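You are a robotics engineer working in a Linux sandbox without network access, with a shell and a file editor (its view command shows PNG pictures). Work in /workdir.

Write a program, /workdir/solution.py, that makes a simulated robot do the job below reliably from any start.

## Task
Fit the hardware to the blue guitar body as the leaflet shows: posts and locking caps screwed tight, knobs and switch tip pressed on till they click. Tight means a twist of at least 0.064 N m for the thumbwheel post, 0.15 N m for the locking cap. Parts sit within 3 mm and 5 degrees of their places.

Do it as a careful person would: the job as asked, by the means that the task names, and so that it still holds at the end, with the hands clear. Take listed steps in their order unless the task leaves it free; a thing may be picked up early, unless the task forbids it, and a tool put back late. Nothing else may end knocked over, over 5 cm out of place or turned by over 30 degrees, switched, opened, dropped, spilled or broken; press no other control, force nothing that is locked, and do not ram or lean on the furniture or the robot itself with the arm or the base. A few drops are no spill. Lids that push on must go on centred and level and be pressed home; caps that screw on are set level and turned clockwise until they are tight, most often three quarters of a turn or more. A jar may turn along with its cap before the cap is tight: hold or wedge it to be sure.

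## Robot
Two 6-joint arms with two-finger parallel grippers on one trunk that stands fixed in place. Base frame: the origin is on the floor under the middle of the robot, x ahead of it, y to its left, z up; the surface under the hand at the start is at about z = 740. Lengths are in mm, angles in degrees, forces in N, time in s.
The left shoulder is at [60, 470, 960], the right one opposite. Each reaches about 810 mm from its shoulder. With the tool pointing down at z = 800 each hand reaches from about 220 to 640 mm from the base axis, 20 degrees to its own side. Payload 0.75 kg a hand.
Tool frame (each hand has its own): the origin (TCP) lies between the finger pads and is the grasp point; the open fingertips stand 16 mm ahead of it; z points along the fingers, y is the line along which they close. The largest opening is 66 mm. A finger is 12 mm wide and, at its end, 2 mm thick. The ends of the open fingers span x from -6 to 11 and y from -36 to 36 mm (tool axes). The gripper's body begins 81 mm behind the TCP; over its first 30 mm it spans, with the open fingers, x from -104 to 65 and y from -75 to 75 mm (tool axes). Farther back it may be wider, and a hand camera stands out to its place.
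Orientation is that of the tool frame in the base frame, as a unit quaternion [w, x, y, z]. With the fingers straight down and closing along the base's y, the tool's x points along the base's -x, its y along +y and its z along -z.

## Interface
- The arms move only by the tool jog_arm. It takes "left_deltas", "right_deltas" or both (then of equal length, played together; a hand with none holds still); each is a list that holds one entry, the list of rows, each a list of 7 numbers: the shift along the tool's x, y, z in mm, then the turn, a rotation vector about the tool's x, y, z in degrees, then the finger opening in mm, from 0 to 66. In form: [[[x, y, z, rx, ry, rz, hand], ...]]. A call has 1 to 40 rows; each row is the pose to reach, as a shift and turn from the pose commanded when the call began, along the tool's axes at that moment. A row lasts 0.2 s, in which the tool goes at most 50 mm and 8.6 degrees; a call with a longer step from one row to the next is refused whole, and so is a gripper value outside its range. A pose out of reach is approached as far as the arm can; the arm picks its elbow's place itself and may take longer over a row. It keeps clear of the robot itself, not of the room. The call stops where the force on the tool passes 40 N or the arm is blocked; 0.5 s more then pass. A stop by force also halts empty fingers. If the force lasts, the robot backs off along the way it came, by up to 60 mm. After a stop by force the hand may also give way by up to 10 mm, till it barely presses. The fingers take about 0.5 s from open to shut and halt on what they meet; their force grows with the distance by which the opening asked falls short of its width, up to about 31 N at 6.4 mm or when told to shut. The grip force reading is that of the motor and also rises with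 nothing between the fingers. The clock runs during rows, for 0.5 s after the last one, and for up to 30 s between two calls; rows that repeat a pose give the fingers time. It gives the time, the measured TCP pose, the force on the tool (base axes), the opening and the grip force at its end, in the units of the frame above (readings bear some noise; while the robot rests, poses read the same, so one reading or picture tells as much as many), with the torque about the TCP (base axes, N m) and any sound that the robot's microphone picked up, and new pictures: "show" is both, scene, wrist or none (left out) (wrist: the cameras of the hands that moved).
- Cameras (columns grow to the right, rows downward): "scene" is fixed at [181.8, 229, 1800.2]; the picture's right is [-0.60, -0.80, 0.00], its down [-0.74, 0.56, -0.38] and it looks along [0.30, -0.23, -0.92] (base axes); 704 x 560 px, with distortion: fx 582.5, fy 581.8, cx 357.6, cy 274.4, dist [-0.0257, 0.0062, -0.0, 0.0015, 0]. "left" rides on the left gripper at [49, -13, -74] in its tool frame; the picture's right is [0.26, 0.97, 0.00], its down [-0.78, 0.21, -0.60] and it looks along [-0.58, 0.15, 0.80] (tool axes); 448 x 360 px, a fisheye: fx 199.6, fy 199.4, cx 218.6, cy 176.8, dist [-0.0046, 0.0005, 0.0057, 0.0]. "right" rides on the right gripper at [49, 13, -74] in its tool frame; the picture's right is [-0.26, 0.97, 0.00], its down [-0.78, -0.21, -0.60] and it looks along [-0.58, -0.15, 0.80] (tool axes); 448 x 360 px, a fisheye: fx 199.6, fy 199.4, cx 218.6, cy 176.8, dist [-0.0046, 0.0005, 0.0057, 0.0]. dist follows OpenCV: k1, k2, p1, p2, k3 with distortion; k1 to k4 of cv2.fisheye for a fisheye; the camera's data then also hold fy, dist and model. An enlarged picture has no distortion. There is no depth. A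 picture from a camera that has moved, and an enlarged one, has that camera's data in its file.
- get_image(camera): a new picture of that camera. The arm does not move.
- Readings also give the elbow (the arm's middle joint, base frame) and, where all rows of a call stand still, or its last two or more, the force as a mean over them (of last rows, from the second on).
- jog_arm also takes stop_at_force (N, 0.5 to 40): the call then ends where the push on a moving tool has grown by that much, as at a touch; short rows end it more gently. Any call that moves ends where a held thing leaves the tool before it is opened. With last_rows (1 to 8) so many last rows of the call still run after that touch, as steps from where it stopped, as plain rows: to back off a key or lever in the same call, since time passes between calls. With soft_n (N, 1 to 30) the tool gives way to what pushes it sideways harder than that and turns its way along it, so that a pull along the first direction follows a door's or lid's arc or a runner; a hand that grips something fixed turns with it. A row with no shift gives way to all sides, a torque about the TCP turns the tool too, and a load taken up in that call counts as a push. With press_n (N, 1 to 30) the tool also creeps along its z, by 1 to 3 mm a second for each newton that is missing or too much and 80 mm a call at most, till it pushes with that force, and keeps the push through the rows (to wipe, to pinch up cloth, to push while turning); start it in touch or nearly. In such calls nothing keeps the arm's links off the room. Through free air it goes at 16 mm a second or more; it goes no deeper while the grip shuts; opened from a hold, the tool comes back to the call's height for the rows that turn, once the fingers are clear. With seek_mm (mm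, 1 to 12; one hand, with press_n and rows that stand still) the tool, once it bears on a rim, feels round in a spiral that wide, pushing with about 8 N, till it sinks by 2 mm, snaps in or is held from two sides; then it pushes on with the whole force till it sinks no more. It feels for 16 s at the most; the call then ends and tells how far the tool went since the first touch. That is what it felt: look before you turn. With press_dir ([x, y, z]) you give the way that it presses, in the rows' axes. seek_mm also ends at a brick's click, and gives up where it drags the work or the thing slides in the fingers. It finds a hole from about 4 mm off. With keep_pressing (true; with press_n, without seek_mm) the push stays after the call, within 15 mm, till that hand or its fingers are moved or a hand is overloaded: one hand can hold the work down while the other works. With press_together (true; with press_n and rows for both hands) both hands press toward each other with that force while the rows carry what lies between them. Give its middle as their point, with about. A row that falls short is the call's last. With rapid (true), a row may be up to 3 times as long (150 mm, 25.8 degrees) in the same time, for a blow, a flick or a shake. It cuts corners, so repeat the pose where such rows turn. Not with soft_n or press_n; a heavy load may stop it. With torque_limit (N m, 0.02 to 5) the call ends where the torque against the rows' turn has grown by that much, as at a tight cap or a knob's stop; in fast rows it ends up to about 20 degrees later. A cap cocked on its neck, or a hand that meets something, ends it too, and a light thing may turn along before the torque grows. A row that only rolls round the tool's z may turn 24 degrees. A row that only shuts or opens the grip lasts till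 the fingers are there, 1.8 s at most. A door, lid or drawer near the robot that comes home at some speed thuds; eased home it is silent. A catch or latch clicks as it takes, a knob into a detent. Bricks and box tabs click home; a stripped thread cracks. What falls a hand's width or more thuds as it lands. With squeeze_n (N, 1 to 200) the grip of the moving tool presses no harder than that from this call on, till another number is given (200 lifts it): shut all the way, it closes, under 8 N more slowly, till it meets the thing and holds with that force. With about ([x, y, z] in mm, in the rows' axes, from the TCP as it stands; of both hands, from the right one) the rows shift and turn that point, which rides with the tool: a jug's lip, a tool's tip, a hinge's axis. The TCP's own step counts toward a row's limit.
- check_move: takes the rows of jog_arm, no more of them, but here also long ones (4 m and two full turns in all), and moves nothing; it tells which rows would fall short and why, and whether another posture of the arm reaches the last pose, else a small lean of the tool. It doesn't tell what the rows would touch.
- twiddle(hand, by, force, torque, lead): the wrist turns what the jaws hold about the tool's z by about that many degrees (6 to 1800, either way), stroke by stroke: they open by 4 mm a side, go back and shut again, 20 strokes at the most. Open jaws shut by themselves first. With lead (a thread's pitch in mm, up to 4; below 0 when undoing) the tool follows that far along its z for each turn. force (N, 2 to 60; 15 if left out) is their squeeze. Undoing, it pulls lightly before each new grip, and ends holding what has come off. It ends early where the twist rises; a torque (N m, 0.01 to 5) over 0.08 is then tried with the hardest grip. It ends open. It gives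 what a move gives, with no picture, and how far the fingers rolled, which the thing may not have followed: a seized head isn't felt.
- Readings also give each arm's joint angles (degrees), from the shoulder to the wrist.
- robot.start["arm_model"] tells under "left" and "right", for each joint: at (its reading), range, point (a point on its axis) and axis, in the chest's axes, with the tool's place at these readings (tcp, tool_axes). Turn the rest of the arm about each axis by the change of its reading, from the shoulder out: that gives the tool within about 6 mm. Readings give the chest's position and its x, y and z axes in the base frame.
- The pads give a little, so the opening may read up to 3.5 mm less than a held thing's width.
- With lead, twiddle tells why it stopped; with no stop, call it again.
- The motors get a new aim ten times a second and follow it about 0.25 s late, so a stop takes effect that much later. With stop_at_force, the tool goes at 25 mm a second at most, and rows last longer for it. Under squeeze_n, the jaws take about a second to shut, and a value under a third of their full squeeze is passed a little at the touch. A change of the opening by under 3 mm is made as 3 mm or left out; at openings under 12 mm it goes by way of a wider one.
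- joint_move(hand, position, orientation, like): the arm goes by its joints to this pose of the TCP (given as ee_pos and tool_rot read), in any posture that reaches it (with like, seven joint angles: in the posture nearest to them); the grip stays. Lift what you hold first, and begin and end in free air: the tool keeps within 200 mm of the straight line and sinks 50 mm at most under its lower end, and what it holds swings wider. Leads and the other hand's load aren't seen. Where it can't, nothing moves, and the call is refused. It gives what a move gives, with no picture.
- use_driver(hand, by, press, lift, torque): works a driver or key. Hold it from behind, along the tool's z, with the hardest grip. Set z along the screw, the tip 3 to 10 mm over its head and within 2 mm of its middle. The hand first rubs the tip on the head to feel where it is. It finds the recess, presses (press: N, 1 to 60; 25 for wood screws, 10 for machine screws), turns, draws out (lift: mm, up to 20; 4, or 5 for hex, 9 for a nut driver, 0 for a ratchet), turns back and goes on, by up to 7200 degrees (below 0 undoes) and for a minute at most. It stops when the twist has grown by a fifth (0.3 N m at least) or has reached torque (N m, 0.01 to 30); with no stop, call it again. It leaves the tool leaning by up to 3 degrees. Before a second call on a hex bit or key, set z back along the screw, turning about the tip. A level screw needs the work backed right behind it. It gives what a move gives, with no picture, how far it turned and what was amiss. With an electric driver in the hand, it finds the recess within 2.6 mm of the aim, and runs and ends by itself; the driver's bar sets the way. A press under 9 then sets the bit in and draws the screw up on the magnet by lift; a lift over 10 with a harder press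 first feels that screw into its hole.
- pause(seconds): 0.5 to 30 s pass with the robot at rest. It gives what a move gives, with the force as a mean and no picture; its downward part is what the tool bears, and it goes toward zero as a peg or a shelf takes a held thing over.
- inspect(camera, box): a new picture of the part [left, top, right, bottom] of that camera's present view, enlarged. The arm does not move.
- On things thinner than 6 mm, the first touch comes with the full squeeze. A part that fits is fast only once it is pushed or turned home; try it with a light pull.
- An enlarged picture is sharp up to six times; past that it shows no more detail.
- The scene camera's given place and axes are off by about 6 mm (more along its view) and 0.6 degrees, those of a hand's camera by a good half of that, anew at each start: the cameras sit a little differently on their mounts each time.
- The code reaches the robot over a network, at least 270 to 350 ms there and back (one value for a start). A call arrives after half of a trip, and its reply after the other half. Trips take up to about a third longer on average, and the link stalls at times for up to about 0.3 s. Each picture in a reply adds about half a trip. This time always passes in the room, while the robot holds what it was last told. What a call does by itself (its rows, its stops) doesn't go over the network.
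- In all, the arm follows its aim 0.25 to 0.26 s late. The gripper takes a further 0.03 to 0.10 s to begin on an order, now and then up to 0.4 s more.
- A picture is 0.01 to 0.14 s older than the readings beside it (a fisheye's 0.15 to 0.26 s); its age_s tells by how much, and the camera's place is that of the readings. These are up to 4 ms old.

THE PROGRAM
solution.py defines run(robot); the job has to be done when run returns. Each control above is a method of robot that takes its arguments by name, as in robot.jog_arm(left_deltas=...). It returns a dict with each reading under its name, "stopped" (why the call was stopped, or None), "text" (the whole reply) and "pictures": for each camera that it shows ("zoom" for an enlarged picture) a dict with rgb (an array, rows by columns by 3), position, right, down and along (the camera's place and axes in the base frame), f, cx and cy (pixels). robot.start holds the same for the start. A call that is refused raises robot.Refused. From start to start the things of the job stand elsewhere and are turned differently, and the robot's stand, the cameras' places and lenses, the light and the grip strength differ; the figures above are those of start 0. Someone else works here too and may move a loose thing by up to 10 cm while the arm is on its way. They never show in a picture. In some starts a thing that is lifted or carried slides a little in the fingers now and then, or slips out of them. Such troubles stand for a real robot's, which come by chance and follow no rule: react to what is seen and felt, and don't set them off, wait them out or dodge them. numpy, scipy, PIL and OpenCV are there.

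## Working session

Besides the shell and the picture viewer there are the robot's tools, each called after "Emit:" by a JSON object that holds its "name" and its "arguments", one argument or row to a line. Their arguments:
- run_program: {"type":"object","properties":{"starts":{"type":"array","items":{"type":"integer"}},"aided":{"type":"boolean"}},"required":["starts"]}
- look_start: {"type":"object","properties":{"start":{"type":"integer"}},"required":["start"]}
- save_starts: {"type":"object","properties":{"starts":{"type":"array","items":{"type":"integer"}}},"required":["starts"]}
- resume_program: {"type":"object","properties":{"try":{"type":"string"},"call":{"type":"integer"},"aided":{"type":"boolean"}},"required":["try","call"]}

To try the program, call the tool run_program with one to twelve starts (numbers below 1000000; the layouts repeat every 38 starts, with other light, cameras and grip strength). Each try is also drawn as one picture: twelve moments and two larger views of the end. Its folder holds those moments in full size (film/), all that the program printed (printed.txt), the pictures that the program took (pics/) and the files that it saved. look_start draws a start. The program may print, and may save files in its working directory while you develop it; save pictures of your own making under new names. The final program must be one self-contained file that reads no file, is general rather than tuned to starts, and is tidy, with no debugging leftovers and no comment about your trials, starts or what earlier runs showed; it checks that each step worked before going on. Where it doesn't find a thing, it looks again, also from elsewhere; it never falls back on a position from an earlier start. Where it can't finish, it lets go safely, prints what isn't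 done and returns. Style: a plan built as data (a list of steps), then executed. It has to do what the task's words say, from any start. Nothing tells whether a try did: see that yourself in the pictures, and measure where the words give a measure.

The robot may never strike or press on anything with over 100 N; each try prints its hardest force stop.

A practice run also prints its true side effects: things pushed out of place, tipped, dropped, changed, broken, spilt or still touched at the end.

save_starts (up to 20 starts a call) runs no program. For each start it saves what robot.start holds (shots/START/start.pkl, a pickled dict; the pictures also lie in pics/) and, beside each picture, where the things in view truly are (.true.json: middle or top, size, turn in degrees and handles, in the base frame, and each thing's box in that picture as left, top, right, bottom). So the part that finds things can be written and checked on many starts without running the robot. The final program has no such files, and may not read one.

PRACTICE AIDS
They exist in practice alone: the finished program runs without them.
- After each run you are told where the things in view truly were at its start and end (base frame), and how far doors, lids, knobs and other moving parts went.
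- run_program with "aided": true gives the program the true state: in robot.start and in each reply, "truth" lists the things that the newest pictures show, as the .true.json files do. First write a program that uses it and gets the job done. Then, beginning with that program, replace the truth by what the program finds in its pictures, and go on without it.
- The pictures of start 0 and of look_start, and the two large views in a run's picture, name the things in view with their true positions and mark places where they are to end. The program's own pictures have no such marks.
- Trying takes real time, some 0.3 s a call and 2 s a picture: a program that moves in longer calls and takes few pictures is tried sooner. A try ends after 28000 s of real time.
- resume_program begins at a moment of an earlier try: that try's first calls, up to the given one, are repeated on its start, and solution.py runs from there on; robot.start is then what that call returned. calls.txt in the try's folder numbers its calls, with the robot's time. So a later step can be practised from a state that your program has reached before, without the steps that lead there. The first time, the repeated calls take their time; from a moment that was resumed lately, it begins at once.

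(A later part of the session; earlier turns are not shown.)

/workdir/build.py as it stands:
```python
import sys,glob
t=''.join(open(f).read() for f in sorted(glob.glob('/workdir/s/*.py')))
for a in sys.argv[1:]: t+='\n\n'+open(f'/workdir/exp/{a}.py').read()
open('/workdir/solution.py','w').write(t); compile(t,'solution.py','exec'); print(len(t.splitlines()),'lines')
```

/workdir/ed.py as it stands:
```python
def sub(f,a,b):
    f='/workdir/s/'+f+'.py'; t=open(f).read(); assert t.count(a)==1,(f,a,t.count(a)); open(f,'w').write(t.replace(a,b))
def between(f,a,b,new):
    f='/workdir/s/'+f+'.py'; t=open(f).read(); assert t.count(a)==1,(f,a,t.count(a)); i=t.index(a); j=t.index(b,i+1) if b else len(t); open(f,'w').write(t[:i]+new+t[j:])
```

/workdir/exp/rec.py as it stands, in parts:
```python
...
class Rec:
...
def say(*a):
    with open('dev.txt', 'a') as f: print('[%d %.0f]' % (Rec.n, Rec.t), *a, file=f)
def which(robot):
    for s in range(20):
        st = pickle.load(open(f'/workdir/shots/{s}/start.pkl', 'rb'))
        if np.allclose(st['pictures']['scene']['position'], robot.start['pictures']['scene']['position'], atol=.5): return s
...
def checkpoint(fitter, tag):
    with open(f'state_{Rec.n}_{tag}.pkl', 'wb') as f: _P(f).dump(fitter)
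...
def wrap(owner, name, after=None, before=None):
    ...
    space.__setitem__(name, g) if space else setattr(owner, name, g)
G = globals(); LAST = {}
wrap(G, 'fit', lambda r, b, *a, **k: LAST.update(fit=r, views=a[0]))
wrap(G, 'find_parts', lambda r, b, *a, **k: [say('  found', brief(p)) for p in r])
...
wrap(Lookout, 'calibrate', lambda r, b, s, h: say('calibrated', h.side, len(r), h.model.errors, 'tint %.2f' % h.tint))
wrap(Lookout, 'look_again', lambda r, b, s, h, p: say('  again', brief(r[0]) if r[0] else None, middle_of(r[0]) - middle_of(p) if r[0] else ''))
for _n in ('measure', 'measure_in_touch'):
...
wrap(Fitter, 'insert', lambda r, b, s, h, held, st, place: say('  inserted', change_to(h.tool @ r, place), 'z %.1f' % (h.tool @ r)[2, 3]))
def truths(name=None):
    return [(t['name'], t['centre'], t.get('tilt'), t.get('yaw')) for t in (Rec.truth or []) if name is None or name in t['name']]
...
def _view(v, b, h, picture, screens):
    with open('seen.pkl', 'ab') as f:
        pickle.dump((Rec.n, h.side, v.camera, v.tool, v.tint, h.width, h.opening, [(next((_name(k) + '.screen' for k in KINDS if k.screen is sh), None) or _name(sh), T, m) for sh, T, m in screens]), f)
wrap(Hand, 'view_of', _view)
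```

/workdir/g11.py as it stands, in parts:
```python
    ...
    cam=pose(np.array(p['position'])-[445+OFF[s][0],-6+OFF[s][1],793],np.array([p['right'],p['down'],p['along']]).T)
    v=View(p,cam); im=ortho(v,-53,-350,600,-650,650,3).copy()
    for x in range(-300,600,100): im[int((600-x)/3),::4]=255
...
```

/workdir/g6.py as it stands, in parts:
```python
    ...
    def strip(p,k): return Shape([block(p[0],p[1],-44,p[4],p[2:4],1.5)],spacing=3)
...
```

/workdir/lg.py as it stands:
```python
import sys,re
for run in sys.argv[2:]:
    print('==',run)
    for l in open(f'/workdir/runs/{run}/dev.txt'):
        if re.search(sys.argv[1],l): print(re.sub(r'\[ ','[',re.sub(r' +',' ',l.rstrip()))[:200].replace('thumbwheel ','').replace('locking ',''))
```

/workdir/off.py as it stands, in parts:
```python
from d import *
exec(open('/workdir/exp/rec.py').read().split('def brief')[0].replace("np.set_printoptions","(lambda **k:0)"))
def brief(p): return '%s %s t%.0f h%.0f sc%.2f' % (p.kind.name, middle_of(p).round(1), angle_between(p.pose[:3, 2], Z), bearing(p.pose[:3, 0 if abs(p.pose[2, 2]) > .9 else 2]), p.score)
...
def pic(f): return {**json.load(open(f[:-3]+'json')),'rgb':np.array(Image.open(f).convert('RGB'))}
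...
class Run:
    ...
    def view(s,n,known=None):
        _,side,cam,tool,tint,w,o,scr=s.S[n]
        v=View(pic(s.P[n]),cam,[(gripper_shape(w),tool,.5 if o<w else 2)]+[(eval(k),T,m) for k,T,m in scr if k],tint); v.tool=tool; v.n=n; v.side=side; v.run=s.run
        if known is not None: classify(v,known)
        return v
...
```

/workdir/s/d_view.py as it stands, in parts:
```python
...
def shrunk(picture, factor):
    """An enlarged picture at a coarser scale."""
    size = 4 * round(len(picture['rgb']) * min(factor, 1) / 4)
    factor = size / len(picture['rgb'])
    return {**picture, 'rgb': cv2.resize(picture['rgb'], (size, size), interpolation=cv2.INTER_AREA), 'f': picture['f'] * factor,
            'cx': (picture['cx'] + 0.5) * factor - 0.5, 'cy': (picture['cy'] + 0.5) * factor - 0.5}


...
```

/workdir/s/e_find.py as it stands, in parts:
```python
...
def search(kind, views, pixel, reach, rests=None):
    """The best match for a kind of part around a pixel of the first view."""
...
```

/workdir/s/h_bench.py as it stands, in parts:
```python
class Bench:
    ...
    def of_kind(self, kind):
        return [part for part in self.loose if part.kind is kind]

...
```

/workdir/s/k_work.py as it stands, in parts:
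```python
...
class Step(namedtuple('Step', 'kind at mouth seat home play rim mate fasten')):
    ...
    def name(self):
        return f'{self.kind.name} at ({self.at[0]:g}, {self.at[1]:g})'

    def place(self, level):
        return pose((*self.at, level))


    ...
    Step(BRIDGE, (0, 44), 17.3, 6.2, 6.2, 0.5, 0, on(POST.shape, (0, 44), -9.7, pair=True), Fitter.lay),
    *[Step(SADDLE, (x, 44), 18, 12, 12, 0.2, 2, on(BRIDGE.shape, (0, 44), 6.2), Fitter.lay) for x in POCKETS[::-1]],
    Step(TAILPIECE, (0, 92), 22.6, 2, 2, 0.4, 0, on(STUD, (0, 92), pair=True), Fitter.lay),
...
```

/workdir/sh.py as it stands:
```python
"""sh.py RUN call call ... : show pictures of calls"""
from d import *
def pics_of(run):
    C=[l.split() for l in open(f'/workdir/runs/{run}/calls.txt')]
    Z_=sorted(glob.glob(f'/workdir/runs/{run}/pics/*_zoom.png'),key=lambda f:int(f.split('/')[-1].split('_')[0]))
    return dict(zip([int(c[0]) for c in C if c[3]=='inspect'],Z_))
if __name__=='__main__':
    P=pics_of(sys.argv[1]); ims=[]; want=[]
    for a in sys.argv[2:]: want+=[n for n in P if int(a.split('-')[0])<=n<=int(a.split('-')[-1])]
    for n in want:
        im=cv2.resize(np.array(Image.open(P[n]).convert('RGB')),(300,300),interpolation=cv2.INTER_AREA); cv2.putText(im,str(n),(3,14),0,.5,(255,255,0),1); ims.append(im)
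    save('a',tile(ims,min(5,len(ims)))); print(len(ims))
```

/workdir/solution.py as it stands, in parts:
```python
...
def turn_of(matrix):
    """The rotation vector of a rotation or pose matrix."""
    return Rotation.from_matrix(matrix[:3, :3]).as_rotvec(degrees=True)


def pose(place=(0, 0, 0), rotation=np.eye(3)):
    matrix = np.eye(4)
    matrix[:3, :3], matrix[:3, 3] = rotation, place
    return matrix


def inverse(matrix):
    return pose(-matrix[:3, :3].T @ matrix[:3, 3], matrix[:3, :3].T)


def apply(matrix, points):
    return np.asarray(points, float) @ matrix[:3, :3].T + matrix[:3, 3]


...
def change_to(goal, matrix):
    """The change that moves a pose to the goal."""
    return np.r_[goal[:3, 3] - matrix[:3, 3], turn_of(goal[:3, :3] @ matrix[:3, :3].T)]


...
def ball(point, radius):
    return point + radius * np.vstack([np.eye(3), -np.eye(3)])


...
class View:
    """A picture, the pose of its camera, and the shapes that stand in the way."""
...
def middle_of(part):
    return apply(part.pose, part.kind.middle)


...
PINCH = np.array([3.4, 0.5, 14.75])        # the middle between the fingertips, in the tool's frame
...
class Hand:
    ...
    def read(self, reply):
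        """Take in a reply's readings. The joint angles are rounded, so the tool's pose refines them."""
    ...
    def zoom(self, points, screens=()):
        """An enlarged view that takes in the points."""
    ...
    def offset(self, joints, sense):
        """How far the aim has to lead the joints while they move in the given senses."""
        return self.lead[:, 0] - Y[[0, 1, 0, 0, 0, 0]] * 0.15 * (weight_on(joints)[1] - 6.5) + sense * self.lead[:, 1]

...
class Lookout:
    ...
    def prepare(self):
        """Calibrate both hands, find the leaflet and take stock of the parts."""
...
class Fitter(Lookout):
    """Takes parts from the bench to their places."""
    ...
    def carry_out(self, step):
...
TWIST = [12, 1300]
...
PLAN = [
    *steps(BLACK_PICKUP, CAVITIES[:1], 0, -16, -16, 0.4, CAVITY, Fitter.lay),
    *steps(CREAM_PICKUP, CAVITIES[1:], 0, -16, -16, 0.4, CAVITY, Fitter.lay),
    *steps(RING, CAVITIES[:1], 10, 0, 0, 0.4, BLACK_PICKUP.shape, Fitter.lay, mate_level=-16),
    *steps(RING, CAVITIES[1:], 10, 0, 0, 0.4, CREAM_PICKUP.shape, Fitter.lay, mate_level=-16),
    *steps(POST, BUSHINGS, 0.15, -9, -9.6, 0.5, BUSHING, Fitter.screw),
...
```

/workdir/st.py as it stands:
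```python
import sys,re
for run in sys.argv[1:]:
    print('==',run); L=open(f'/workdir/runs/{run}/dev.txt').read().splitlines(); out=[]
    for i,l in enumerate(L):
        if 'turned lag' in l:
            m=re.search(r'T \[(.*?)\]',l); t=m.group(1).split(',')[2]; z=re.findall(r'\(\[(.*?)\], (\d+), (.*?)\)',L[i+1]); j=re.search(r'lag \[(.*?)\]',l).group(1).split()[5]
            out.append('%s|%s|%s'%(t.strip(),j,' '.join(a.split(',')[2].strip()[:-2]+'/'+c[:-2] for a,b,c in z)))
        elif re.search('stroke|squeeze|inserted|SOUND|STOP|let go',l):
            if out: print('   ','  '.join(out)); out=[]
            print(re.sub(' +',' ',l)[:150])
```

```bash
cd /workdir && ls runs | tr '\n' ' '; ls runs/009_start0; cat d.py; python3 st.py 009_start1 009_start5 | cut -c1-900
```

```text
002_start0 003_start0 004_start0 004_start1 004_start2 005_start0 005_start1 006_start0 006_start2 007_start0 007_start1 007_start10 007_start11 007_start12 007_start15 007_start18 007_start19 007_start2 007_start4 007_start6 007_start8 008_start0 008_start14 009_start0 009_start1 009_start10 009_start11 009_start12 009_start16 009_start18 009_start2 009_start4 009_start5 009_start6 009_start7 calls.txt
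dev.txt
film
film.png
fits.pkl
pics
printed.txt
seen.pkl
solution.py
state_61_4.pkl
import sys,pickle,json,os,glob,time
from PIL import Image
for _f in sorted(glob.glob('/workdir/s/*.py')): exec(compile(open(_f).read(),_f,'exec'))
np.set_printoptions(precision=2,suppress=True,linewidth=200)
def save(name,im): Image.fromarray(np.clip(im,0,255).astype(np.uint8)).save('/workdir/pics/'+name+'.png')
def tile(ims,n):
    h=max(i.shape[0] for i in ims); w=max(i.shape[1] for i in ims)
    W=np.zeros((h*((len(ims)+n-1)//n),w*n,3),np.uint8)
    for k,i in enumerate(ims):
        if i.ndim==2: i=np.dstack([i]*3)
        W[k//n*h:k//n*h+i.shape[0],k%n*w:k%n*w+i.shape[1]]=np.clip(i,0,255)
    return W
def draw(v,items,text='',k=1,crop=None):
    im=cv2.resize(v.rgb,None,fx=k,fy=k,interpolation=cv2.INTER_CUBIC).copy()
    for i,(sh,T) in enumerate(items):
        e=v.edges_of(sh,T)
        for u in e.pixels: 
            a=np.round((u+.5)*k-.5).astype(int); im[a[1],a[0]]=[(0,255,0),(255,0,255),(0,255,255),(255,255,0)][i%4]
    if crop is not None:
        c,r=crop; c=np.clip((np.array(c)*k).astype(int),r,np.array(im.shape[1::-1])-r); im=im[c[1]-r:c[1]+r,c[0]-r:c[0]+r].copy()
    cv2.putText(im,text,(3,14),0,.45,(0,0,0),3); cv2.putText(im,text,(3,14),0,.45,(255,255,255),1); return im
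def ortho(v,z,x0,x1,y0,y1,s):
    A,B=np.meshgrid(np.arange(x1,x0,-s),np.arange(y1,y0,-s),indexing='ij')
    return cv2.remap(v.rgb,v.project(np.stack([A,B,np.full_like(A,z,float)],-1)).astype(np.float32),None,cv2.INTER_LINEAR)
OFF={0:(0,0),1:(50,0),2:(50,-100),3:(50,-100),4:(100,0),5:(50,0),6:(100,-150),7:(50,0),8:(0,-100),9:(50,-100),10:(50,-50),11:(50,0),12:(100,0),13:(0,-100),14:(0,0),15:(0,-50),16:(50,0),17:(50,-50),18:(0,0),19:(100,-50)}
from scipy.spatial import cKDTree
def tune(build,p0,sd,groups,reaches=(8,6,4,3,3,3),quiet=False):
    """groups: list of dict(views=[(view,key)], pose, cov, exp); build(p,key)->Shape"""
    p=np.array(p0,float); n=len(p); sd=np.broadcast_to(sd,n)
    for reach in reaches:
        keys={k for g in groups for v,k in g['views']}
        S={k:build(p,k) for k in keys}; SP={k:[build(p+.02*np.eye(n)[j],k) for j in range(n)] for k in keys}
        H=np.diag(1/sd**2); b=(p0-p)/sd**2; subs=[]; sc=[]
        for g in groups:
            T=g['pose']; Js=[];ws=[];rs=[]
            for v,k in g['views']:
                e=v.edges_of(S[k],T)
                if not len(e.points): continue
                off,st=v.edges_near(e,reach); sg=reach/3.2; m=st*np.exp(-.5*(off/sg)**2); w=m.sum(1)/(m.sum(1)+.15)*e.weights/sg**2; r=(m*off).sum(1)/(m.sum(1)+1e-9)
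                sc.append(np.average(m.max(1),weights=e.weights))
                J=np.zeros((len(r),n))
                for j in range(n):
                    e2=v.edges_of(SP[k][j],T); dd,i=cKDTree(np.c_[e2.points,abs(e2.normals)*3]).query(np.c_[e.points,abs(e.normals)*3])
                    J[:,j]=np.clip(((e2.pixels[i]-e.pixels)*e.normals).sum(1)/.02,-60,60)*(dd<3)*(abs((e2.normals[i]*e.normals).sum(1))>.98)
                    J[abs(J[:,j])>4*norm(e.slopes,axis=1),j]=0
                Js.append(np.c_[J,e.slopes,np.radians(np.cross(e.points-T[:3,3],e.slopes)),e.outward]); ws.append(w); rs.append(r)
            J=np.vstack(Js); w=np.concatenate(ws)/4; r=np.concatenate(rs)
            A=J.T@(J*w[:,None]); c=J.T@(w*r); P=np.eye(7)/.25**2; cov=np.array(g['cov'],float); P[:6,:6]=np.linalg.inv(np.diag(cov**2) if cov.ndim==1 else cov)
            A[n:,n:]+=P; c[n:]+=P@np.r_[change_to(g['exp'],T),0]
            H+=A[:n,:n]-A[:n,n:]@np.linalg.solve(A[n:,n:],A[n:,:n]); b+=c[:n]-A[:n,n:]@np.linalg.solve(A[n:,n:],c[n:]); subs.append((A,c))
        x=np.linalg.solve(H,b); p+=x
        for g,(A,c) in zip(groups,subs):
            y=np.linalg.solve(A[n:,n:],c[n:]-A[n:,:n]@x); g['pose']=moved(g['pose'],y[:6]); g['bloom']=y[6]
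    if not quiet: print('p',p,'\n  sd',np.sqrt(np.diag(np.linalg.inv(H))),'score',np.mean(sc).round(2))
    return p
== 009_start1
[57 156] squeeze [12, 1300]
== 009_start5
[75 186] let go [([353.0, -69.0, 755.0], 0, 180.0)]
[98 229] inserted [ 0.34 0.02 -0.12 0.22 0.5 -0.14] z 2.4
[101 232] let go [([492.0, 86.0, 801.0], 0, -90.0)]
[101 232] squeeze [200, 1300]
[117 273] let go [([355.0, -27.0, 755.0], 0, -161.0)]
[139 312] inserted [ 1.36 -0.78 2.09 0.18 -0.34 0.15] z 18.4
[142 315] let go [([535.0, 86.0, 818.0], 0, 165.0)]
[142 315] stroke left 130 lean 20 tips [44.59 92.69 19.94]
    0.03|0.29|818/36  0.06|0.2|817/-94  0.06|-0.12|817/136  0.08|0.22|817/7  0.06|0.12|816/-124  0.04|0.15|816/106  0.05|0.39|815/-23  0.1|-0.04|815/-153  0.06|0.12|815/77  -0.01|0.26|814/-52
[226 507] let go [([535.0, 86.0, 814.0], 0, -51.0)]
[226 507] squeeze [200, 1300]
[247 550] inserted [ 0.4 0.29 2.88 0.37 -0.31 0.3 ] z 16.9
[250 554] let go [([535.0, 86.0, 814.0], 0, -51.0), ([449.0, 86.0, 818.0], 0, 113.0)]
[250 554] stroke right 80 lean 40 tips [-43.45 93.73 19.11]
    0.06|0.11|814/-51 818/31  0.09|-0.25|814/-51 818/-50  0.05|-0.28|814/-51 817/-132  0.06|0.03|814/-51 817/146  0.1|0.45|814/-51 817/65  0.08|-0.26|814/-51 817/-16  0.08|-0.01|814/-51 816/-97  0.09|0.28|814/-51 816/-176  0.07|-0.15|814/-51 816/103  0.06|0.46|814/-52 816/22  0.06|-0.05|814/-52 815/-57  0.07|0.47|814/-52 815/-138  0.08|0.23|814/-52 815/142  0.1|0.37|814/-52 815/62  0.1|0.05|814/-52 815/-17  0.03|0.54|814/-52 814/-99
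[355 774] let go [([536.0, 87.0, 814.0], 0, -52.0), ([450.0, 87.0, 814.0], 0, -99.0)]
```

```bash
cd /workdir && python3 - <<'E'
from ed import *
sub('k_work','18, 12, 12, 0.2','18, 14, 14, 0.2')
t=open('exp/rec.py').read()
i=t.index("wrap(Lookout, 'look_again'"); j=t.index("def truths")
new='''wrap(Lookout, 'look_again', lambda r, b, s, h, p: say('  again', brief(r[0]), middle_of(r[0]) - middle_of(p)))
for _n in ('measure', 'measure_on'):
    wrap(Hold, _n, lambda r, b, s, *a, n=_n: say(' ', n, *np.round(a, 1), change_to(s.seat, b), 'sc %.2f' % max(f.score for f in LAST['fits']), 'y %.2f' % apply(s.seat, s.kind.middle)[1], 'w', s.hand.width), lambda s, *a: (LAST.update(fits=[]), s.seat)[1])
wrap(Fitter, 'sight_body', lambda r, b, s, h, st, *a: say('  body', change_to(r @ st.place(0), st.place(0)), 'sc %.2f seen %.0f' % (LAST['fit'].score, LAST['fit'].seen)))
wrap(Fitter, 'sight_mate', lambda r, b, s, h, st, sh, *a: say('  mate', change_to(r @ st.place(0), sh @ st.place(0)), 'sc %.2f seen %.0f' % (LAST['fit'].score, LAST['fit'].seen)))
wrap(Fitter, 'examine', lambda r, b, s, h, st, *a: say('  examine', st.name, change_to(r.pose, st.place(0)), 'sc %.2f seen %.0f' % (r.score, r.seen), 'TRUE', near(st.kind.name)))
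wrap(Hand, 'settle', lambda r, b, h, T, point=PINCH, *a, **k: say('  settle', b[0], '->', apply(h.tool, point) - apply(T, point), change_to(h.tool, T)[3:], Rec.n - b[1], 'calls'), lambda h, T, point=PINCH, *a, **k: (apply(h.tool, point) - apply(T, point), Rec.n))
wrap(Hand, 'sink', lambda r, b, h, d, p: say('  sink %.1f' % d, b, '->', apply(h.tool, p), 'F', h.reply[h.side + '_ft_force']), lambda h, d, p: apply(h.tool, p))
wrap(Fitter, 'insert', lambda r, b, s, hold, st, mouth, sh: say('  inserted', change_to(hold.pose, sh @ mouth), 'z %.1f' % hold.height))
wrap(Hand, 'push', lambda r, b, h, F, p: say('  push', F, apply(h.tool, p), 'F', h.reply.get(h.side + '_mean force'), h.clicked))
wrap(Hold, 'lower', lambda r, b, s, level: say('  lowered %.1f' % level, s.pose[:3, 3], 'F', s.hand.reply[s.hand.side + '_ft_force']))
wrap(Lookout, 'hunt', lambda r, b, s, k, p: say('  hunted', k.name, len(s.bench.of_kind(k))))
def near(name): return [t[1:] for t in truths(name) if abs(t[1][1] + 50) < 190 and t[1][2] > 775]
_print = print
def print(*a, **k): _print(*a, **k); k or say('PRINT', *a)
'''
t=t[:i]+new+t[j:]
t=t.replace("LAST.update(fit=r, views=a[0]))","(LAST.update(fit=r, views=a[0]), LAST['fits'].append(r), LAST['fits'].__delitem__(slice(0, -12))))").replace("LAST = {}","LAST = {'fits': []}")
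t=t.replace("for sh, T, m in screens]), f)","for sh, T, m in screens], len(v.rgb)), f)")
open('exp/rec.py','w').write(t)
t=open('off.py').read()
t=t.replace("w,o,scr=s.S[n]","w,o,scr,*size=s.S[n]; p=pic(s.P[n]); p=shrunk(p,size[0]/len(p['rgb'])) if size else p").replace("View(pic(s.P[n]),cam","View(p,cam")
open('off.py','w').write(t)
E
cat > exp/x2.py <<'E'
A, B, C, D = [4, 5, 6, 7, 8, 9], [13, 14, 15], [16, 17, 18, 19], [0, 1, 2, 3]
JOBS = {0: A, 1: A, 16: A, 10: A, 6: A, 4: A, 5: B + [19], 18: B + [19], 12: B + [19], 7: [19] + C[:3] + [0, 2], 2: [19] + C[:3] + [1, 3], 11: [19] + D}
SQ = {0: (8, 12), 1: (12, 200), 16: (8, 16), 10: (200, 20), 6: (12, 6), 4: (16, 10), 5: (200, 200), 18: (16, 200), 12: (22, 12)}
LIMIT = 1000
def _move(r, b, h, *w, **k):
    if k.get('grip') == 0:
        LAST['turned'] += abs(turn_of(h.tool @ inverse(b))[2])
        say('  turned %.0f lag' % LAST['turned'], h.aim - h.joints - h.offset(h.joints, 0), 'T', h.reply[h.side + '_ft_torque'], 'F', h.reply[h.side + '_ft_force'], 'w', h.width, apply(h.tool, PINCH), h.reply[h.side + '_finger_force'])
        if LAST['turned'] > 1150: h.zoom(ball(apply(h.tool, PINCH), 22)); say('     true', near(LAST['name']))
wrap(Hand, 'move', _move, lambda h, *a, **k: h.tool)
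def run(robot):
    s = which(robot); robot = Rec(robot); t0 = time.process_time(); n = 0
    try:
        fitter = Fitter(robot); fitter.prepare(); say('cpu', time.process_time() - t0, sorted(p.kind.name[:3] for p in fitter.bench.loose), len(fitter.bench.loose))
        for k in JOBS[s]:
            if Rec.t > LIMIT: break
            step = PLAN[k]; say('STEP', step.name); LAST.update(name=step.kind.name, radius=step.kind.radius, turned=0)
            if k in (4, 6, 7, 14, 19): checkpoint(fitter, k)
            if step.fasten is Fitter.screw: TWIST[0] = SQ[s][n]; n += 1; say('squeeze', TWIST)
            fitter.carry_out(step)
    except Exception: say(traceback.format_exc()); _print(traceback.format_exc()[-100:])
    say('cpu', time.process_time() - t0)
ATTEMPTS = 6
_choose = Fitter.advance
def advance(self, *a):
    if Rec.t > LIMIT + 100: raise RuntimeError('late')
    return _choose(self, *a)
Fitter.advance = advance
E
python3 build.py rec x2 && python3 -m pyflakes solution.py 2>&1 | head; python3 -c "
exec(open('solution.py').read()); print(len(PLAN))"; rm -f dev.txt fits.pkl seen.pkl
```

```text
2036 lines
python3.13: No module named pyflakes
20
```

```bash
cd /workdir && cat > lint.py <<'E'
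import symtable,builtins,ast,re,sys
src=open('/workdir/solution.py').read(); top=symtable.symtable(src,'s','exec')
defined={s.get_name() for s in top.get_symbols() if s.is_assigned() or s.is_imported() or s.is_namespace()}|set(dir(builtins))
def walk(t):
    for s in t.get_symbols():
        if s.is_global() and s.is_referenced() and s.get_name() not in defined: print('undefined',s.get_name(),'in',t.get_name())
    for c in t.get_children(): walk(c)
walk(top)
tree=ast.parse(src)
names={n.name for n in ast.walk(tree) if isinstance(n,(ast.FunctionDef,ast.ClassDef))}|{n.attr for n in ast.walk(tree) if isinstance(n,ast.Attribute) and isinstance(n.ctx,ast.Store)}|{s.get_name() for s in top.get_symbols() if s.is_assigned()}
if len(sys.argv)>1:
    for n in names:
        if len(re.findall(r'\b'+n+r'\b',src))<2: print('unused',n)
for n in ast.walk(tree):
    if isinstance(n,ast.Attribute) and isinstance(n.value,ast.Name) and n.value.id in('self','hand','hold','fitter') and n.attr not in names: print('attr?',n.value.id,n.attr,n.lineno)
E
python3 lint.py 1
```

```text
unused persistent_id
unused persistent_load
unused restore
unused __getattr__
attr? self SIZE 457
attr? self SPREAD 855
attr? self MOUNT 863
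attr? self OFFSET 866
attr? self SPREAD 892
attr? self SPREAD 899
attr? self STIFFNESS 1144
attr? self SPREAD 854
attr? self SHIFT 859
attr? self FLEX 866
attr? self OFFSET 882
attr? self CORNER 470
attr? self CORNER 461
attr? self SIZE 471
attr? self SIZE 471
attr? self OFFSET 877
attr? self STIFFNESS 1144
```

Emit:
{"name": "run_program", "arguments": {
  "starts": [0,5,7],
  "aided": true
}}

```text
start 0: the program ran to its end; ended at 1042 s after 402 calls; force stops 0; side effects: none; picture: runs/010_start0/film.png
truly, at the start (base frame, mm): black humbucker pickup middle [640.0, 252.0, 758.0], turned -79.0 degrees; pickup ring middle [423.0, 391.0, 752.0], turned 22.0 degrees; cream humbucker pickup middle [637.0, 371.0, 753.0], turned 5.0 degrees; pickup ring middle [402.0, 255.0, 752.0], turned 150.0 degrees; guitar bridge middle [526.0, -266.0, 755.0], turned 77.0 degrees; brass saddle middle [282.0, 307.0, 756.0], turned 144.0 degrees; brass saddle middle [358.0, 346.0, 756.0], turned 12.0 degrees; brass saddle middle [487.0, 353.0, 756.0], turned -94.0 degrees; brass saddle middle [511.0, 242.0, 756.0], turned -165.0 degrees; brass saddle middle [565.0, 346.0, 756.0], turned -38.0 degrees; brass saddle middle [489.0, 276.0, 756.0], turned 59.0 degrees; tailpiece middle [537.0, -325.0, 755.0], turned -70.0 degrees; thumbwheel post middle [640.0, -327.0, 751.0], turned -69.0 degrees; locking cap middle [610.0, -375.0, 755.0], turned 99.0 degrees; thumbwheel post middle [317.0, -303.0, 760.0], turned 66.0 degrees; locking cap middle [513.0, -434.0, 755.0], turned 47.0 degrees
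truly, at the end (base frame, mm): black humbucker pickup middle [641.0, 252.0, 758.0], turned -79.0 degrees; pickup ring middle [423.0, 391.0, 752.0], turned 22.0 degrees; cream humbucker pickup middle [637.0, 371.0, 753.0], turned 5.0 degrees; pickup ring middle [402.0, 255.0, 752.0], turned 150.0 degrees; guitar bridge middle [442.0, 38.0, 805.0], turned 90.0 degrees; brass saddle middle [282.0, 307.0, 756.0], turned 144.0 degrees; brass saddle middle [487.0, 353.0, 756.0], turned -94.0 degrees; brass saddle middle [505.0, 243.0, 756.0], turned -154.0 degrees; brass saddle middle [565.0, 346.0, 756.0], turned -38.0 degrees; tailpiece middle [537.0, -325.0, 755.0], turned -70.0 degrees; thumbwheel post middle [399.0, 38.0, 797.0], turned -154.0 degrees; locking cap middle [610.0, -375.0, 755.0], turned 99.0 degrees; thumbwheel post middle [485.0, 38.0, 797.0], turned -91.0 degrees; locking cap middle [513.0, -434.0, 755.0], turned 47.0 degrees; black control knob middle [371.0, -281.0, 757.0], turned 25.0 degrees; black control knob middle [255.0, -324.0, 752.0], turned 86.0 degrees
saddle at (26.25, 44): it misses the rim; putting it back
saddle at (26.25, 44): it misses the rim; putting it back
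saddle at (26.25, 44): it misses the rim; putting it back
saddle at (26.25, 44): it misses the rim; putting it back
saddle at (26.25, 44): it misses the rim; putting it back
saddle at (26.25, 44): it misses the rim; putting it back
aise Trouble(f'{ATTEMPTS} attempts were not enough')
<run_path>.Trouble: 6 attempts were not enough

start 5: the program ran to its end; ended at 1101 s after 484 calls; force stops 0; side effects: none; picture: runs/010_start5/film.png
truly, at the start (base frame, mm): black humbucker pickup middle [644.0, 370.0, 762.0], turned -84.0 degrees; pickup ring middle [483.0, 393.0, 752.0], turned 168.0 degrees; cream humbucker pickup middle [689.0, 267.0, 758.0], turned -141.0 degrees; pickup ring middle [472.0, 280.0, 752.0], turned -90.0 degrees; guitar bridge middle [569.0, -246.0, 755.0], turned 86.0 degrees; brass saddle middle [597.0, 323.0, 756.0], turned -177.0 degrees; brass saddle middle [629.0, 316.0, 756.0], turned 43.0 degrees; brass saddle middle [334.0, 393.0, 756.0], turned 92.0 degrees; brass saddle middle [476.0, 325.0, 756.0], turned -18.0 degrees; brass saddle middle [572.0, 329.0, 756.0], turned 53.0 degrees; brass saddle middle [342.0, 369.0, 756.0], turned 49.0 degrees; tailpiece middle [610.0, -376.0, 755.0], turned 141.0 degrees; thumbwheel post middle [415.0, -266.0, 760.0], turned -45.0 degrees; locking cap middle [676.0, -219.0, 746.0], turned 121.0 degrees; thumbwheel post middle [512.0, -352.0, 760.0], turned 30.0 degrees; locking cap middle [462.0, -382.0, 755.0], turned -156.0 degrees
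truly, at the end (base frame, mm): black humbucker pickup middle [644.0, 371.0, 762.0], turned -84.0 degrees; pickup ring middle [483.0, 393.0, 752.0], turned 168.0 degrees; cream humbucker pickup middle [690.0, 267.0, 758.0], turned -142.0 degrees; pickup ring middle [472.0, 280.0, 752.0], turned -90.0 degrees; guitar bridge middle [569.0, -245.0, 755.0], turned 86.0 degrees; brass saddle middle [597.0, 324.0, 756.0], turned -177.0 degrees; brass saddle middle [629.0, 317.0, 756.0], turned 43.0 degrees; brass saddle middle [334.0, 393.0, 756.0], turned 92.0 degrees; brass saddle middle [476.0, 325.0, 756.0], turned -18.0 degrees; brass saddle middle [572.0, 330.0, 756.0], turned 53.0 degrees; brass saddle middle [342.0, 369.0, 756.0], turned 49.0 degrees; tailpiece middle [493.0, 86.0, 801.0], turned -91.0 degrees; thumbwheel post middle [417.0, -266.0, 760.0], turned -17.0 degrees; locking cap middle [536.0, 86.0, 814.0], turned 169.0 degrees; thumbwheel post middle [514.0, -351.0, 760.0], turned 15.0 degrees; locking cap middle [450.0, 87.0, 814.0], turned 124.0 degrees
switch tip at (78, -144): it does not go in; putting it back
aise RuntimeError('late')
                            ^^^^^^^^^^^^^^^^^^^^^^^^^^
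RuntimeError: late

start 7: the program ran to its end; ended at 520 s after 270 calls; force stops 0; side effects: none; picture: runs/010_start7/film.png
truly, at the start (base frame, mm): black humbucker pickup middle [597.0, 375.0, 762.0], turned -90.0 degrees; pickup ring middle [472.0, 375.0, 752.0], turned -90.0 degrees; cream humbucker pickup middle [661.0, 270.0, 762.0], turned -152.0 degrees; pickup ring middle [450.0, 276.0, 752.0], turned 19.0 degrees; guitar bridge middle [676.0, -276.0, 753.0], turned 47.0 degrees; brass saddle middle [688.0, 341.0, 747.0], turned -4.0 degrees; brass saddle middle [519.0, 232.0, 756.0], turned -115.0 degrees; brass saddle middle [547.0, 319.0, 756.0], turned 160.0 degrees; brass saddle middle [521.0, 323.0, 756.0], turned -85.0 degrees; brass saddle middle [408.0, 348.0, 756.0], turned -62.0 degrees; brass saddle middle [337.0, 265.0, 756.0], turned -31.0 degrees; tailpiece middle [515.0, -348.0, 755.0], turned 7.0 degrees; thumbwheel post middle [355.0, -366.0, 760.0], turned -34.0 degrees; locking cap middle [555.0, -257.0, 755.0], turned -47.0 degrees; thumbwheel post middle [578.0, -319.0, 760.0], turned -27.0 degrees; locking cap middle [618.0, -422.0, 755.0], turned 127.0 degrees
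truly, at the end (base frame, mm): black humbucker pickup middle [491.0, -5.0, 790.0], turned -90.0 degrees; pickup ring middle [472.0, 375.0, 752.0], turned -90.0 degrees; cream humbucker pickup middle [661.0, 270.0, 762.0], turned -152.0 degrees; pickup ring middle [491.0, -6.0, 796.0], turned 90.0 degrees; guitar bridge middle [676.0, -276.0, 753.0], turned 47.0 degrees; brass saddle middle [688.0, 341.0, 747.0], turned -4.0 degrees; brass saddle middle [519.0, 232.0, 756.0], turned -115.0 degrees; brass saddle middle [547.0, 319.0, 756.0], turned 160.0 degrees; brass saddle middle [521.0, 323.0, 756.0], turned -85.0 degrees; brass saddle middle [408.0, 348.0, 756.0], turned -62.0 degrees; brass saddle middle [337.0, 265.0, 756.0], turned -30.0 degrees; tailpiece middle [494.0, -267.0, 755.0], turned 6.0 degrees; thumbwheel post middle [357.0, -366.0, 760.0], turned -10.0 degrees; locking cap middle [555.0, -257.0, 755.0], turned -47.0 degrees; thumbwheel post middle [580.0, -319.0, 760.0], turned -6.0 degrees; locking cap middle [618.0, -422.0, 755.0], turned 127.0 degrees
```

```bash
cd /workdir && cat > st.py <<'E'
import sys,re
for run in sys.argv[1:]:
    print('==',run); L=open(f'/workdir/runs/{run}/dev.txt').read().splitlines(); out=[]
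    for i,l in enumerate(L):
        if 'turned ' in l and 'lag' in l:
            m=re.search(r'T \[(.*?)\]',l); t=m.group(1).split(',')[2]; z=re.findall(r'\(\[(.*?)\], (\d+), (.*?)\)',L[i+1]) if ' true ' in L[i+1] else []; j=re.search(r'lag \[(.*?)\]',l).group(1).split()[5]
            out.append('%s:%s|%s|%s'%(re.search(r'turned (\d+)',l).group(1),t.strip(),j,z[-1][0].split(',')[2].strip()[:-2]+'/'+z[-1][2][:-2] if z else ''))
        elif re.search('stroke|squeeze|inserted|SOUND|STOP|examine|PRINT',l):
            if out: print('   ','  '.join(out)); out=[]
            print(re.sub(' +',' ',l)[:190])
E
python3 st.py 010_start0 010_start5 010_start7
```

```text
== 010_start0
[51 134] squeeze [8, 2000]
[73 181] inserted [-0.11 -0.08 -7.41 -1.19 0.82 1.03] z -6.7
[77 185] examine thumbwheel post at (43, 44) [-0.15 0.37 -8.1 -0.45 0.02 0.17] sc 0.70 seen 237 TRUE [([485.0, 38.0, 800.0], 0, -100.0)]
[77 185] stroke right 90 lean 35 tips [43.42 45.47 5.11]
    90:-0.04|-0.21|  181:0.01|0.24|  271:0.04|0.61|  361:0.02|0.1|  452:0.09|0.31|  542:0.06|-0.02|  632:-0.03|0.38|  722:-0.06|-0.08|  812:0.02|0.2|  902:-0.04|0.31|  992:0.04|-0.|  1082:0.07|-0.2|  1171:0.04|0.11|798/174  1261:0.11|0.39|797/84  1351:0.06|0.2|797/-5  1441:0.01|0.41|797/-88  1531:-0.01|0.32|797/-90  1620:0.08|0.51|797/-90  1710:0.04|0.32|797/-90  1800:0.07|0.62|797/-91  1890:-0.01|0.32|797/-91  1979:0.05|0.3|797/-91  2069:-0.07|0.39|797/-91
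[171 487] examine thumbwheel post at (43, 44) [ -0.06 0.48 -11.38 -0.15 0.15 -0. ] sc 0.67 seen 232 TRUE [([485.0, 38.0, 797.0], 0, -91.0)]
[171 487] squeeze [12, 2000]
[194 532] inserted [ 1.12 0.82 -6.06 0.24 0.3 -0.65] z -5.9
[198 537] examine thumbwheel post at (-43, 44) [ 0.01 -0.16 -6.41 -0.49 0.91 0.26] sc 0.69 seen 223 TRUE [([399.0, 38.0, 800.0], 0, -155.0), ([485.0, 38.0, 797.0], 0, -91.0)]
[198 537] stroke right 130 lean 20 tips [-43.53 43.88 3.45]
    130:0.07|-0.08|  260:-0.02|-0.|  390:-0.01|-0.01|  520:0.06|0.|  649:0.0|0.2|  778:0.05|0.11|  909:0.0|0.|  1038:-0.05|-0.18|  1168:-0.03|-0.42|797/-91  1298:-0.02|0.42|797/-91  1428:0.03|0.27|797/-91  1557:0.07|0.34|797/-91  1687:-0.01|0.|797/-91  1816:0.06|0.65|797/-91  1945:0.05|0.68|797/-91  2074:0.07|0.5|797/-91
[248 755] examine thumbwheel post at (-43, 44) [ 0.37 0.08 -10.01 -0.34 0.52 0.28] sc 0.72 seen 221 TRUE [([399.0, 38.0, 797.0], 0, -154.0), ([485.0, 38.0, 797.0], 0, -91.0)]
[266 787] inserted [ 0.16 0.63 -10.28 0.08 0.3 -0.1 ] z 6.8
[270 792] examine bridge at (0, 44) [ 0. 0.28 7. -0.01 -0.42 0.08] sc 0.79 seen 296 TRUE [([442.0, 38.0, 805.0], 0, 90.0)]
[285 824] PRINT saddle at (26.25, 44): it misses the rim; putting it back
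[306 863] PRINT saddle at (26.25, 44): it misses the rim; putting it back
[331 908] PRINT saddle at (26.25, 44): it misses the rim; putting it back
[351 946] PRINT saddle at (26.25, 44): it misses the rim; putting it back
[376 991] PRINT saddle at (26.25, 44): it misses the rim; putting it back
[397 1030] PRINT saddle at (26.25, 44): it misses the rim; putting it back
== 010_start5
[95 219] inserted [ 1.01 -0.42 -20.99 -0.01 0.3 -0.46] z 1.8
[99 223] examine tailpiece at (0, 92) [ 0.53 -0.61 1.92 0.19 0.31 -0.29] sc 0.79 seen 159 TRUE [([492.0, 86.0, 801.0], 0, -90.0)]
[99 223] squeeze [200, 2000]
[138 306] inserted [ 0.09 0.09 -3.36 0.48 0.12 0.23] z 19.7
[142 310] examine locking cap at (43, 92) [ 0.36 -0.12 18.01 -0.18 -0.1 0.01] sc 0.67 seen 154 TRUE [([535.0, 86.0, 818.0], 0, -175.0)]
[142 310] stroke left 130 lean 20 tips [44.58 92.72 19.56]
    130:-0.06|0.17|  261:0.04|0.08|  390:-0.07|-0.01|  520:0.0|0.36|  650:0.0|-0.12|  780:0.09|0.18|  911:0.01|-0.04|  1040:-0.02|0.28|  1170:-0.08|0.19|815/93  1300:0.03|0.01|814/-38  1430:0.0|-0.04|814/-167  1559:0.04|0.8|814/172  1689:0.19|0.76|814/171  1818:0.09|0.85|814/170  1947:0.21|1.17|814/170  2076:0.13|1.3|814/169
[208 542] examine locking cap at (43, 92) [ 0.12 0.09 14.81 0.56 0.6 -0.06] sc 0.70 seen 123 TRUE [([535.0, 86.0, 814.0], 0, 169.0)]
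[208 542] squeeze [200, 2000]
[237 592] inserted [-0.09 0.03 -3.52 -1.14 0.71 0.65] z 17.9
[241 596] examine locking cap at (-43, 92) [-0.06 0.67 17.86 0.56 0.32 0.06] sc 0.82 seen 152 TRUE [([535.0, 86.0, 814.0], 0, 169.0), ([449.0, 86.0, 818.0], 0, 144.0)]
[241 596] stroke right 80 lean 40 tips [-42.82 94.06 19.45]
    80:0.07|-0.27|  160:-0.04|0.05|  240:0.09|-0.14|  320:0.03|0.37|  400:-0.09|-0.45|  481:-0.05|-0.14|  561:0.07|0.13|  641:-0.07|-0.07|  721:0.02|-0.04|  801:-0.05|-0.51|  881:-0.04|0.15|  961:0.07|-0.26|  1042:0.04|-0.14|  1122:0.01|-0.22|  1202:-0.1|-0.09|815/6  1282:-0.11|-0.15|814/-75  1362:0.05|-0.05|814/-155  1442:0.16|0.54|814/135  1522:-0.06|-0.23|814/127  1601:0.11|0.17|814/126  1680:0.11|0.54|814/126  1760:0.13|0.06|814/126  1840:0.03|0.25|814/125  1919:-0.06|0.49|814/125  1999:0.02|0.16|814/125  2078:-0.03|0.65|814/124
[342 901] examine locking cap at (-43, 92) [-0.17 0.35 14.22 -1.6 0.37 -0.19] sc 0.88 seen 130 TRUE [([536.0, 86.0, 814.0], 0, 169.0), ([450.0, 87.0, 814.0], 0, 124.0)]
[479 1089] PRINT switch tip at (78, -144): it does not go in; putting it back
== 010_start7
[88 203] inserted [-0.26 0.49 -2.77 1.42 0.87 -0.35] z 11.4
[90 207] STOPPED stopped in row 4 (right hand): the held thing left the tool; the commanded pose is now the measured one
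[96 214] examine switch tip at (78, -144) [ 0.28 -0.6 12.18 0.76 -4.28 -0.09] sc 0.87 seen 57 TRUE []
[106 229] examine switch tip at (78, -144) [ 0.31 -0.63 11.3 1.55 0.18 0.06] sc 0.87 seen 55 TRUE []
[125 265] inserted [ 0.43 0.9 -11.34 0.21 0.41 -0.45] z 3.6
[133 276] examine knob at (-92, 18) [-0.02 0.18 3.47 0.54 0.1 0.13] sc 0.60 seen 239 TRUE []
[140 290] SOUND heard: snap
[145 295] examine knob at (-92, 18) [-0. 0.15 2.38 0.68 0.3 0.43] sc 0.62 seen 242 TRUE []
[166 333] inserted [ 0.33 0.09 -11.09 0.18 0.48 -0.11] z 4.0
[174 345] examine knob at (-108, 72) [-0.03 0.13 3.86 0.51 -0.1 0.38] sc 0.60 seen 220 TRUE []
[182 360] SOUND heard: snap
[187 365] examine knob at (-108, 72) [ 0.11 0.42 2.74 0.44 -0.1 0.24] sc 0.59 seen 216 TRUE []
[214 416] inserted [ 0.06 0.5 -10.98 0.19 0.89 -0.55] z 3.9
[215 417] SOUND heard: snap
[220 424] examine knob at (-92, 128) [-0.1 -1.46 3.95 -2.62 -0.4 -0.19] sc 0.68 seen 242 TRUE []
[245 471] inserted [ 0.55 1.07 -16.07 -0.33 -0.43 -0.26] z -15.4
[249 476] examine black pickup at (0, 0) [ -0.52 0.53 -15.4 -0.17 -0.2 -0.1 ] sc 0.62 seen 396 TRUE []
[266 514] inserted [ 0.1 -0.25 -10.24 0.41 -0.44 -0.06] z 0.3
[270 519] examine pickup ring at (0, 0) [-0.89 -0.16 -0.45 0.26 -0.19 0.17] sc 0.93 seen 139 TRUE [([491.0, -6.0, 796.0], 0, 90.0)]
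```

```bash
cd /workdir && python3 lg.py '^\[(27|28|29|30)\d ' 010_start0; python3 lg.py '^\[([5-9]\d|10\d) ' 010_start7
```

```text
== 010_start0
[270 792] examine bridge at (0, 44) [0. 0.28 7. -0.01 -0.42 0.08] sc 0.79 seen 296 TRUE [([442.0, 38.0, 805.0], 0, 90.0)]
[270 792] STEP saddle at (26.25, 44)
[270 792] plan saddle [70.5 248.5 -37. ] t0 h104 sc0.76 left final lean 15 15 tips [0. 0. 7.5] open 14.0
[273 804] again saddle [70.1 248.4 -37.1] t0 h105 sc0.80 [-0.42 -0.17 -0.04]
[275 808] settle [-0.03 -0.31 0.68] -> [-0.03 -0.31 0.68] [-0.05 0.05 -0.27] 0 calls
[278 812] measure [-0.49 -0.23 -0.32 0.19 -0.73 -0.84] sc 0.94 y 0.32 w 6.8
[280 817] measure [-0.86 0.54 2.38 -1.55 1.06 -0.03] sc 0.91 y 0.68 w 6.8
[281 817] body [0.06 -0.06 0.52 -0.07 -0.1 0.23] sc 0.69 seen 220
[282 817] mate [0.12 0.44 0.37 -0.04 0.01 -0.03] sc 0.68 seen 276
[283 821] settle [-0.18 0.33 1.17] -> [-0.18 0.33 1.17] [0.15 -0.03 -0.04] 0 calls
[285 824] lowered 12.9 [26.18 41.78 13.18] F [-2.1, 0.3, -2.1]
[285 824] PRINT saddle at (26.25, 44): it misses the rim; putting it back
[288 833] sink 3.7 [71.93 249.51 -42.65] -> [70.78 250.64 -46.21] F [-0.6, 0.7, -0.9]
[290 836] again saddle [68.7 249.6 -37. ] t1 h-73 sc0.81 [-2.16 -0.8 2.22]
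[290 836] plan saddle [68.7 249.6 -37. ] t1 h-73 sc0.81 left final lean 15 15 tips [0. 0. 7.5] open 14.0
[292 839] again saddle [68.7 249.6 -36.9] t1 h-71 sc0.78 [-0.02 0. 0.1 ]
[295 845] settle [-0.05 -0.93 -0.06] -> [0.26 -0.64 0.41] [0.17 -0.03 -0. ] 1 calls
[298 848] measure [-0.48 -0.16 -0.24 -0.23 -0.94 -0.83] sc 0.94 y 0.34 w 6.8
[300 854] measure [-0. -0.04 0.2 1.6 -0.07 1.13] sc 0.85 y 0.46 w 6.8
[301 854] body [-0.19 0.04 0.6 0.05 -0.15 0.26] sc 0.70 seen 217
[302 854] mate [-0.11 0.08 0.46 -0.06 0.03 0.24] sc 0.68 seen 280
[304 859] settle [0.99 1. -1.96] -> [0.24 -0.02 -0.68] [-0.24 -0.01 0.17] 1 calls
[306 863] lowered 13.1 [26.09 42.85 12.84] F [-2.5, 3.0, -0.9]
[306 863] PRINT saddle at (26.25, 44): it misses the rim; putting it back
[309 872] sink 4.2 [69.39 250.49 -42.2 ] -> [68.25 250.47 -44.48] F [0.2, 0.7, 1.3]
== 010_start7
[50 136] found cap [64.6 -250.1 -38.5] t0 h0 sc0.73
[51 136] found post [88.2 -312.6 -33.3] t90 h-94 sc0.63
[52 136] found knob [132.4 -335.5 -36.1] t0 h3 sc0.76
[54 143] found bridge [183.9 -269.7 -39.7] t9 h137 sc0.72
[54 143] cpu 27.964119498 ['bla', 'bri', 'cre', 'kno', 'kno', 'kno', 'loc', 'loc', 'pic', 'pic', 'sad', 'sad', 'sad', 'sad', 'sad', 'sad', 'swi', 'tai', 'thu', 'thu'] 20
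[54 143] STEP switch tip at (78, -144)
[54 143] plan switch tip [-22. -331.1 -39.5] t86 h-31 sc0.63 right final lean 49 -38 tips [0. 0. 10.] open 28.0
[56 149] again switch tip [-23.9 -332.3 -39.7] t86 h-34 sc0.70 [-1.92 -1.15 -0.24]
[62 161] settle [3.04 -0.39 1.2 ] -> [0.31 -0.16 0.82] [0.17 0.35 0.16] 4 calls
[65 165] measure [-2.76 -0.12 -0.52 0.53 -4.78 0.24] sc 0.83 y 0.47 w 7.4
[67 172] measure [-0.05 0.12 1.1 -0.68 1.56 -0.55] sc 0.93 y 0.45 w 7.4
[68 172] body [0.26 -0.44 -0.9 0.09 0.3 0.09] sc 0.88 seen 140
[69 172] mate [0.14 -0.15 0.11 0.13 -0.07 0.01] sc 0.87 seen 92
[72 179] settle [0.24 -1.19 0.87] -> [-0.03 0.45 0.46] [0.48 -0.2 0.06] 2 calls
[74 183] lowered 8.2 [82.13 -142.62 16.72] F [-2.1, -0.9, 5.9]
[75 183] measure_on 14.2 [-1.03 -0.21 2.41 -0.11 -0.29 -0.11] sc 0.93 y 0.21 w 7.2
[76 183] mate [0. 0. 0. 0. 0. 0.] sc 0.00 seen 0
[80 191] settle [2.93 2.65 -2.46] -> [0.11 -0.63 -0.85] [0.27 0.2 0.11] 4 calls
[81 193] sink 6.2 [79.18 -145.08 15.86] -> [78.76 -144.7 14.59] F [2.8, 0.3, 4.1]
[82 193] measure_on 14.6 [0.07 0.06 -0.21 -0.03 -0.24 -0.03] sc 0.96 y 0.26 w 7.2
[83 193] mate [0.13 -0.11 -0. -0. 0. -0.02] sc 0.82 seen 24
[85 197] settle [-0.3 -0.84 -2.01] -> [-0.12 -0.31 0.21] [0.64 0.24 -0.03] 2 calls
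[86 199] sink 7.2 [78.97 -144.67 16.92] -> [78. -144.41 12.84] F [0.8, 0.4, 0.6]
[88 203] lowered 10.6 [78.2 -144.16 11.44] F [2.9, 0.6, 1.4]
[88 203] inserted [-0.26 0.49 -2.77 1.42 0.87 -0.35] z 11.4
[89 205] push [-0. -0. -10.] [77.95 -148.54 8.68] F [5.52, 5.79, 18.42] False
[90 207] STOPPED stopped in row 4 (right hand): the held thing left the tool; the commanded pose is now the measured one
[91 208] push [-0. -0. -15.] [71.94 -164.17 -12. ] F None False
[95 214] body [0.4 -0.82 -0.39 -0.22 0.29 0.05] sc 0.79 seen 231
[96 214] examine switch tip at (78, -144) [0.28 -0.6 12.18 0.76 -4.28 -0.09] sc 0.87 seen 57 TRUE []
[99 220] settle [-0.58 1.1 1.21] -> [-0.48 -0.11 0.17] [-0.38 -0.05 0.06] 1 calls
[100 222] sink 8.0 [76.98 -145.65 33.41] -> [76.4 -145.75 29.36] F [-3.9, -1.3, 1.5]
[101 224] push [-0. -0. -15.] [71.92 -165.73 1.25] F [2.7, 2.5, 15.01] False
[105 229] body [0.24 -0.68 -0.71 -0.21 0.29 0.04] sc 0.78 seen 232
[106 229] examine switch tip at (78, -144) [0.31 -0.63 11.3 1.55 0.18 0.06] sc 0.87 seen 55 TRUE []
[106 229] STEP knob at (-92, 18)
[106 229] plan knob [-119.8 -319.6 -36.2] t0 h1 sc0.72 right final lean 15 15 tips [-0.78 0. 4.6 ] open 30.4
[108 237] again knob [-120.8 -319.7 -36.1] t0 h1 sc0.77 [-0.97 -0.16 0.08]
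```

```bash
cd /workdir && python3 sh.py 010_start0 270-310
```

```text
12
```

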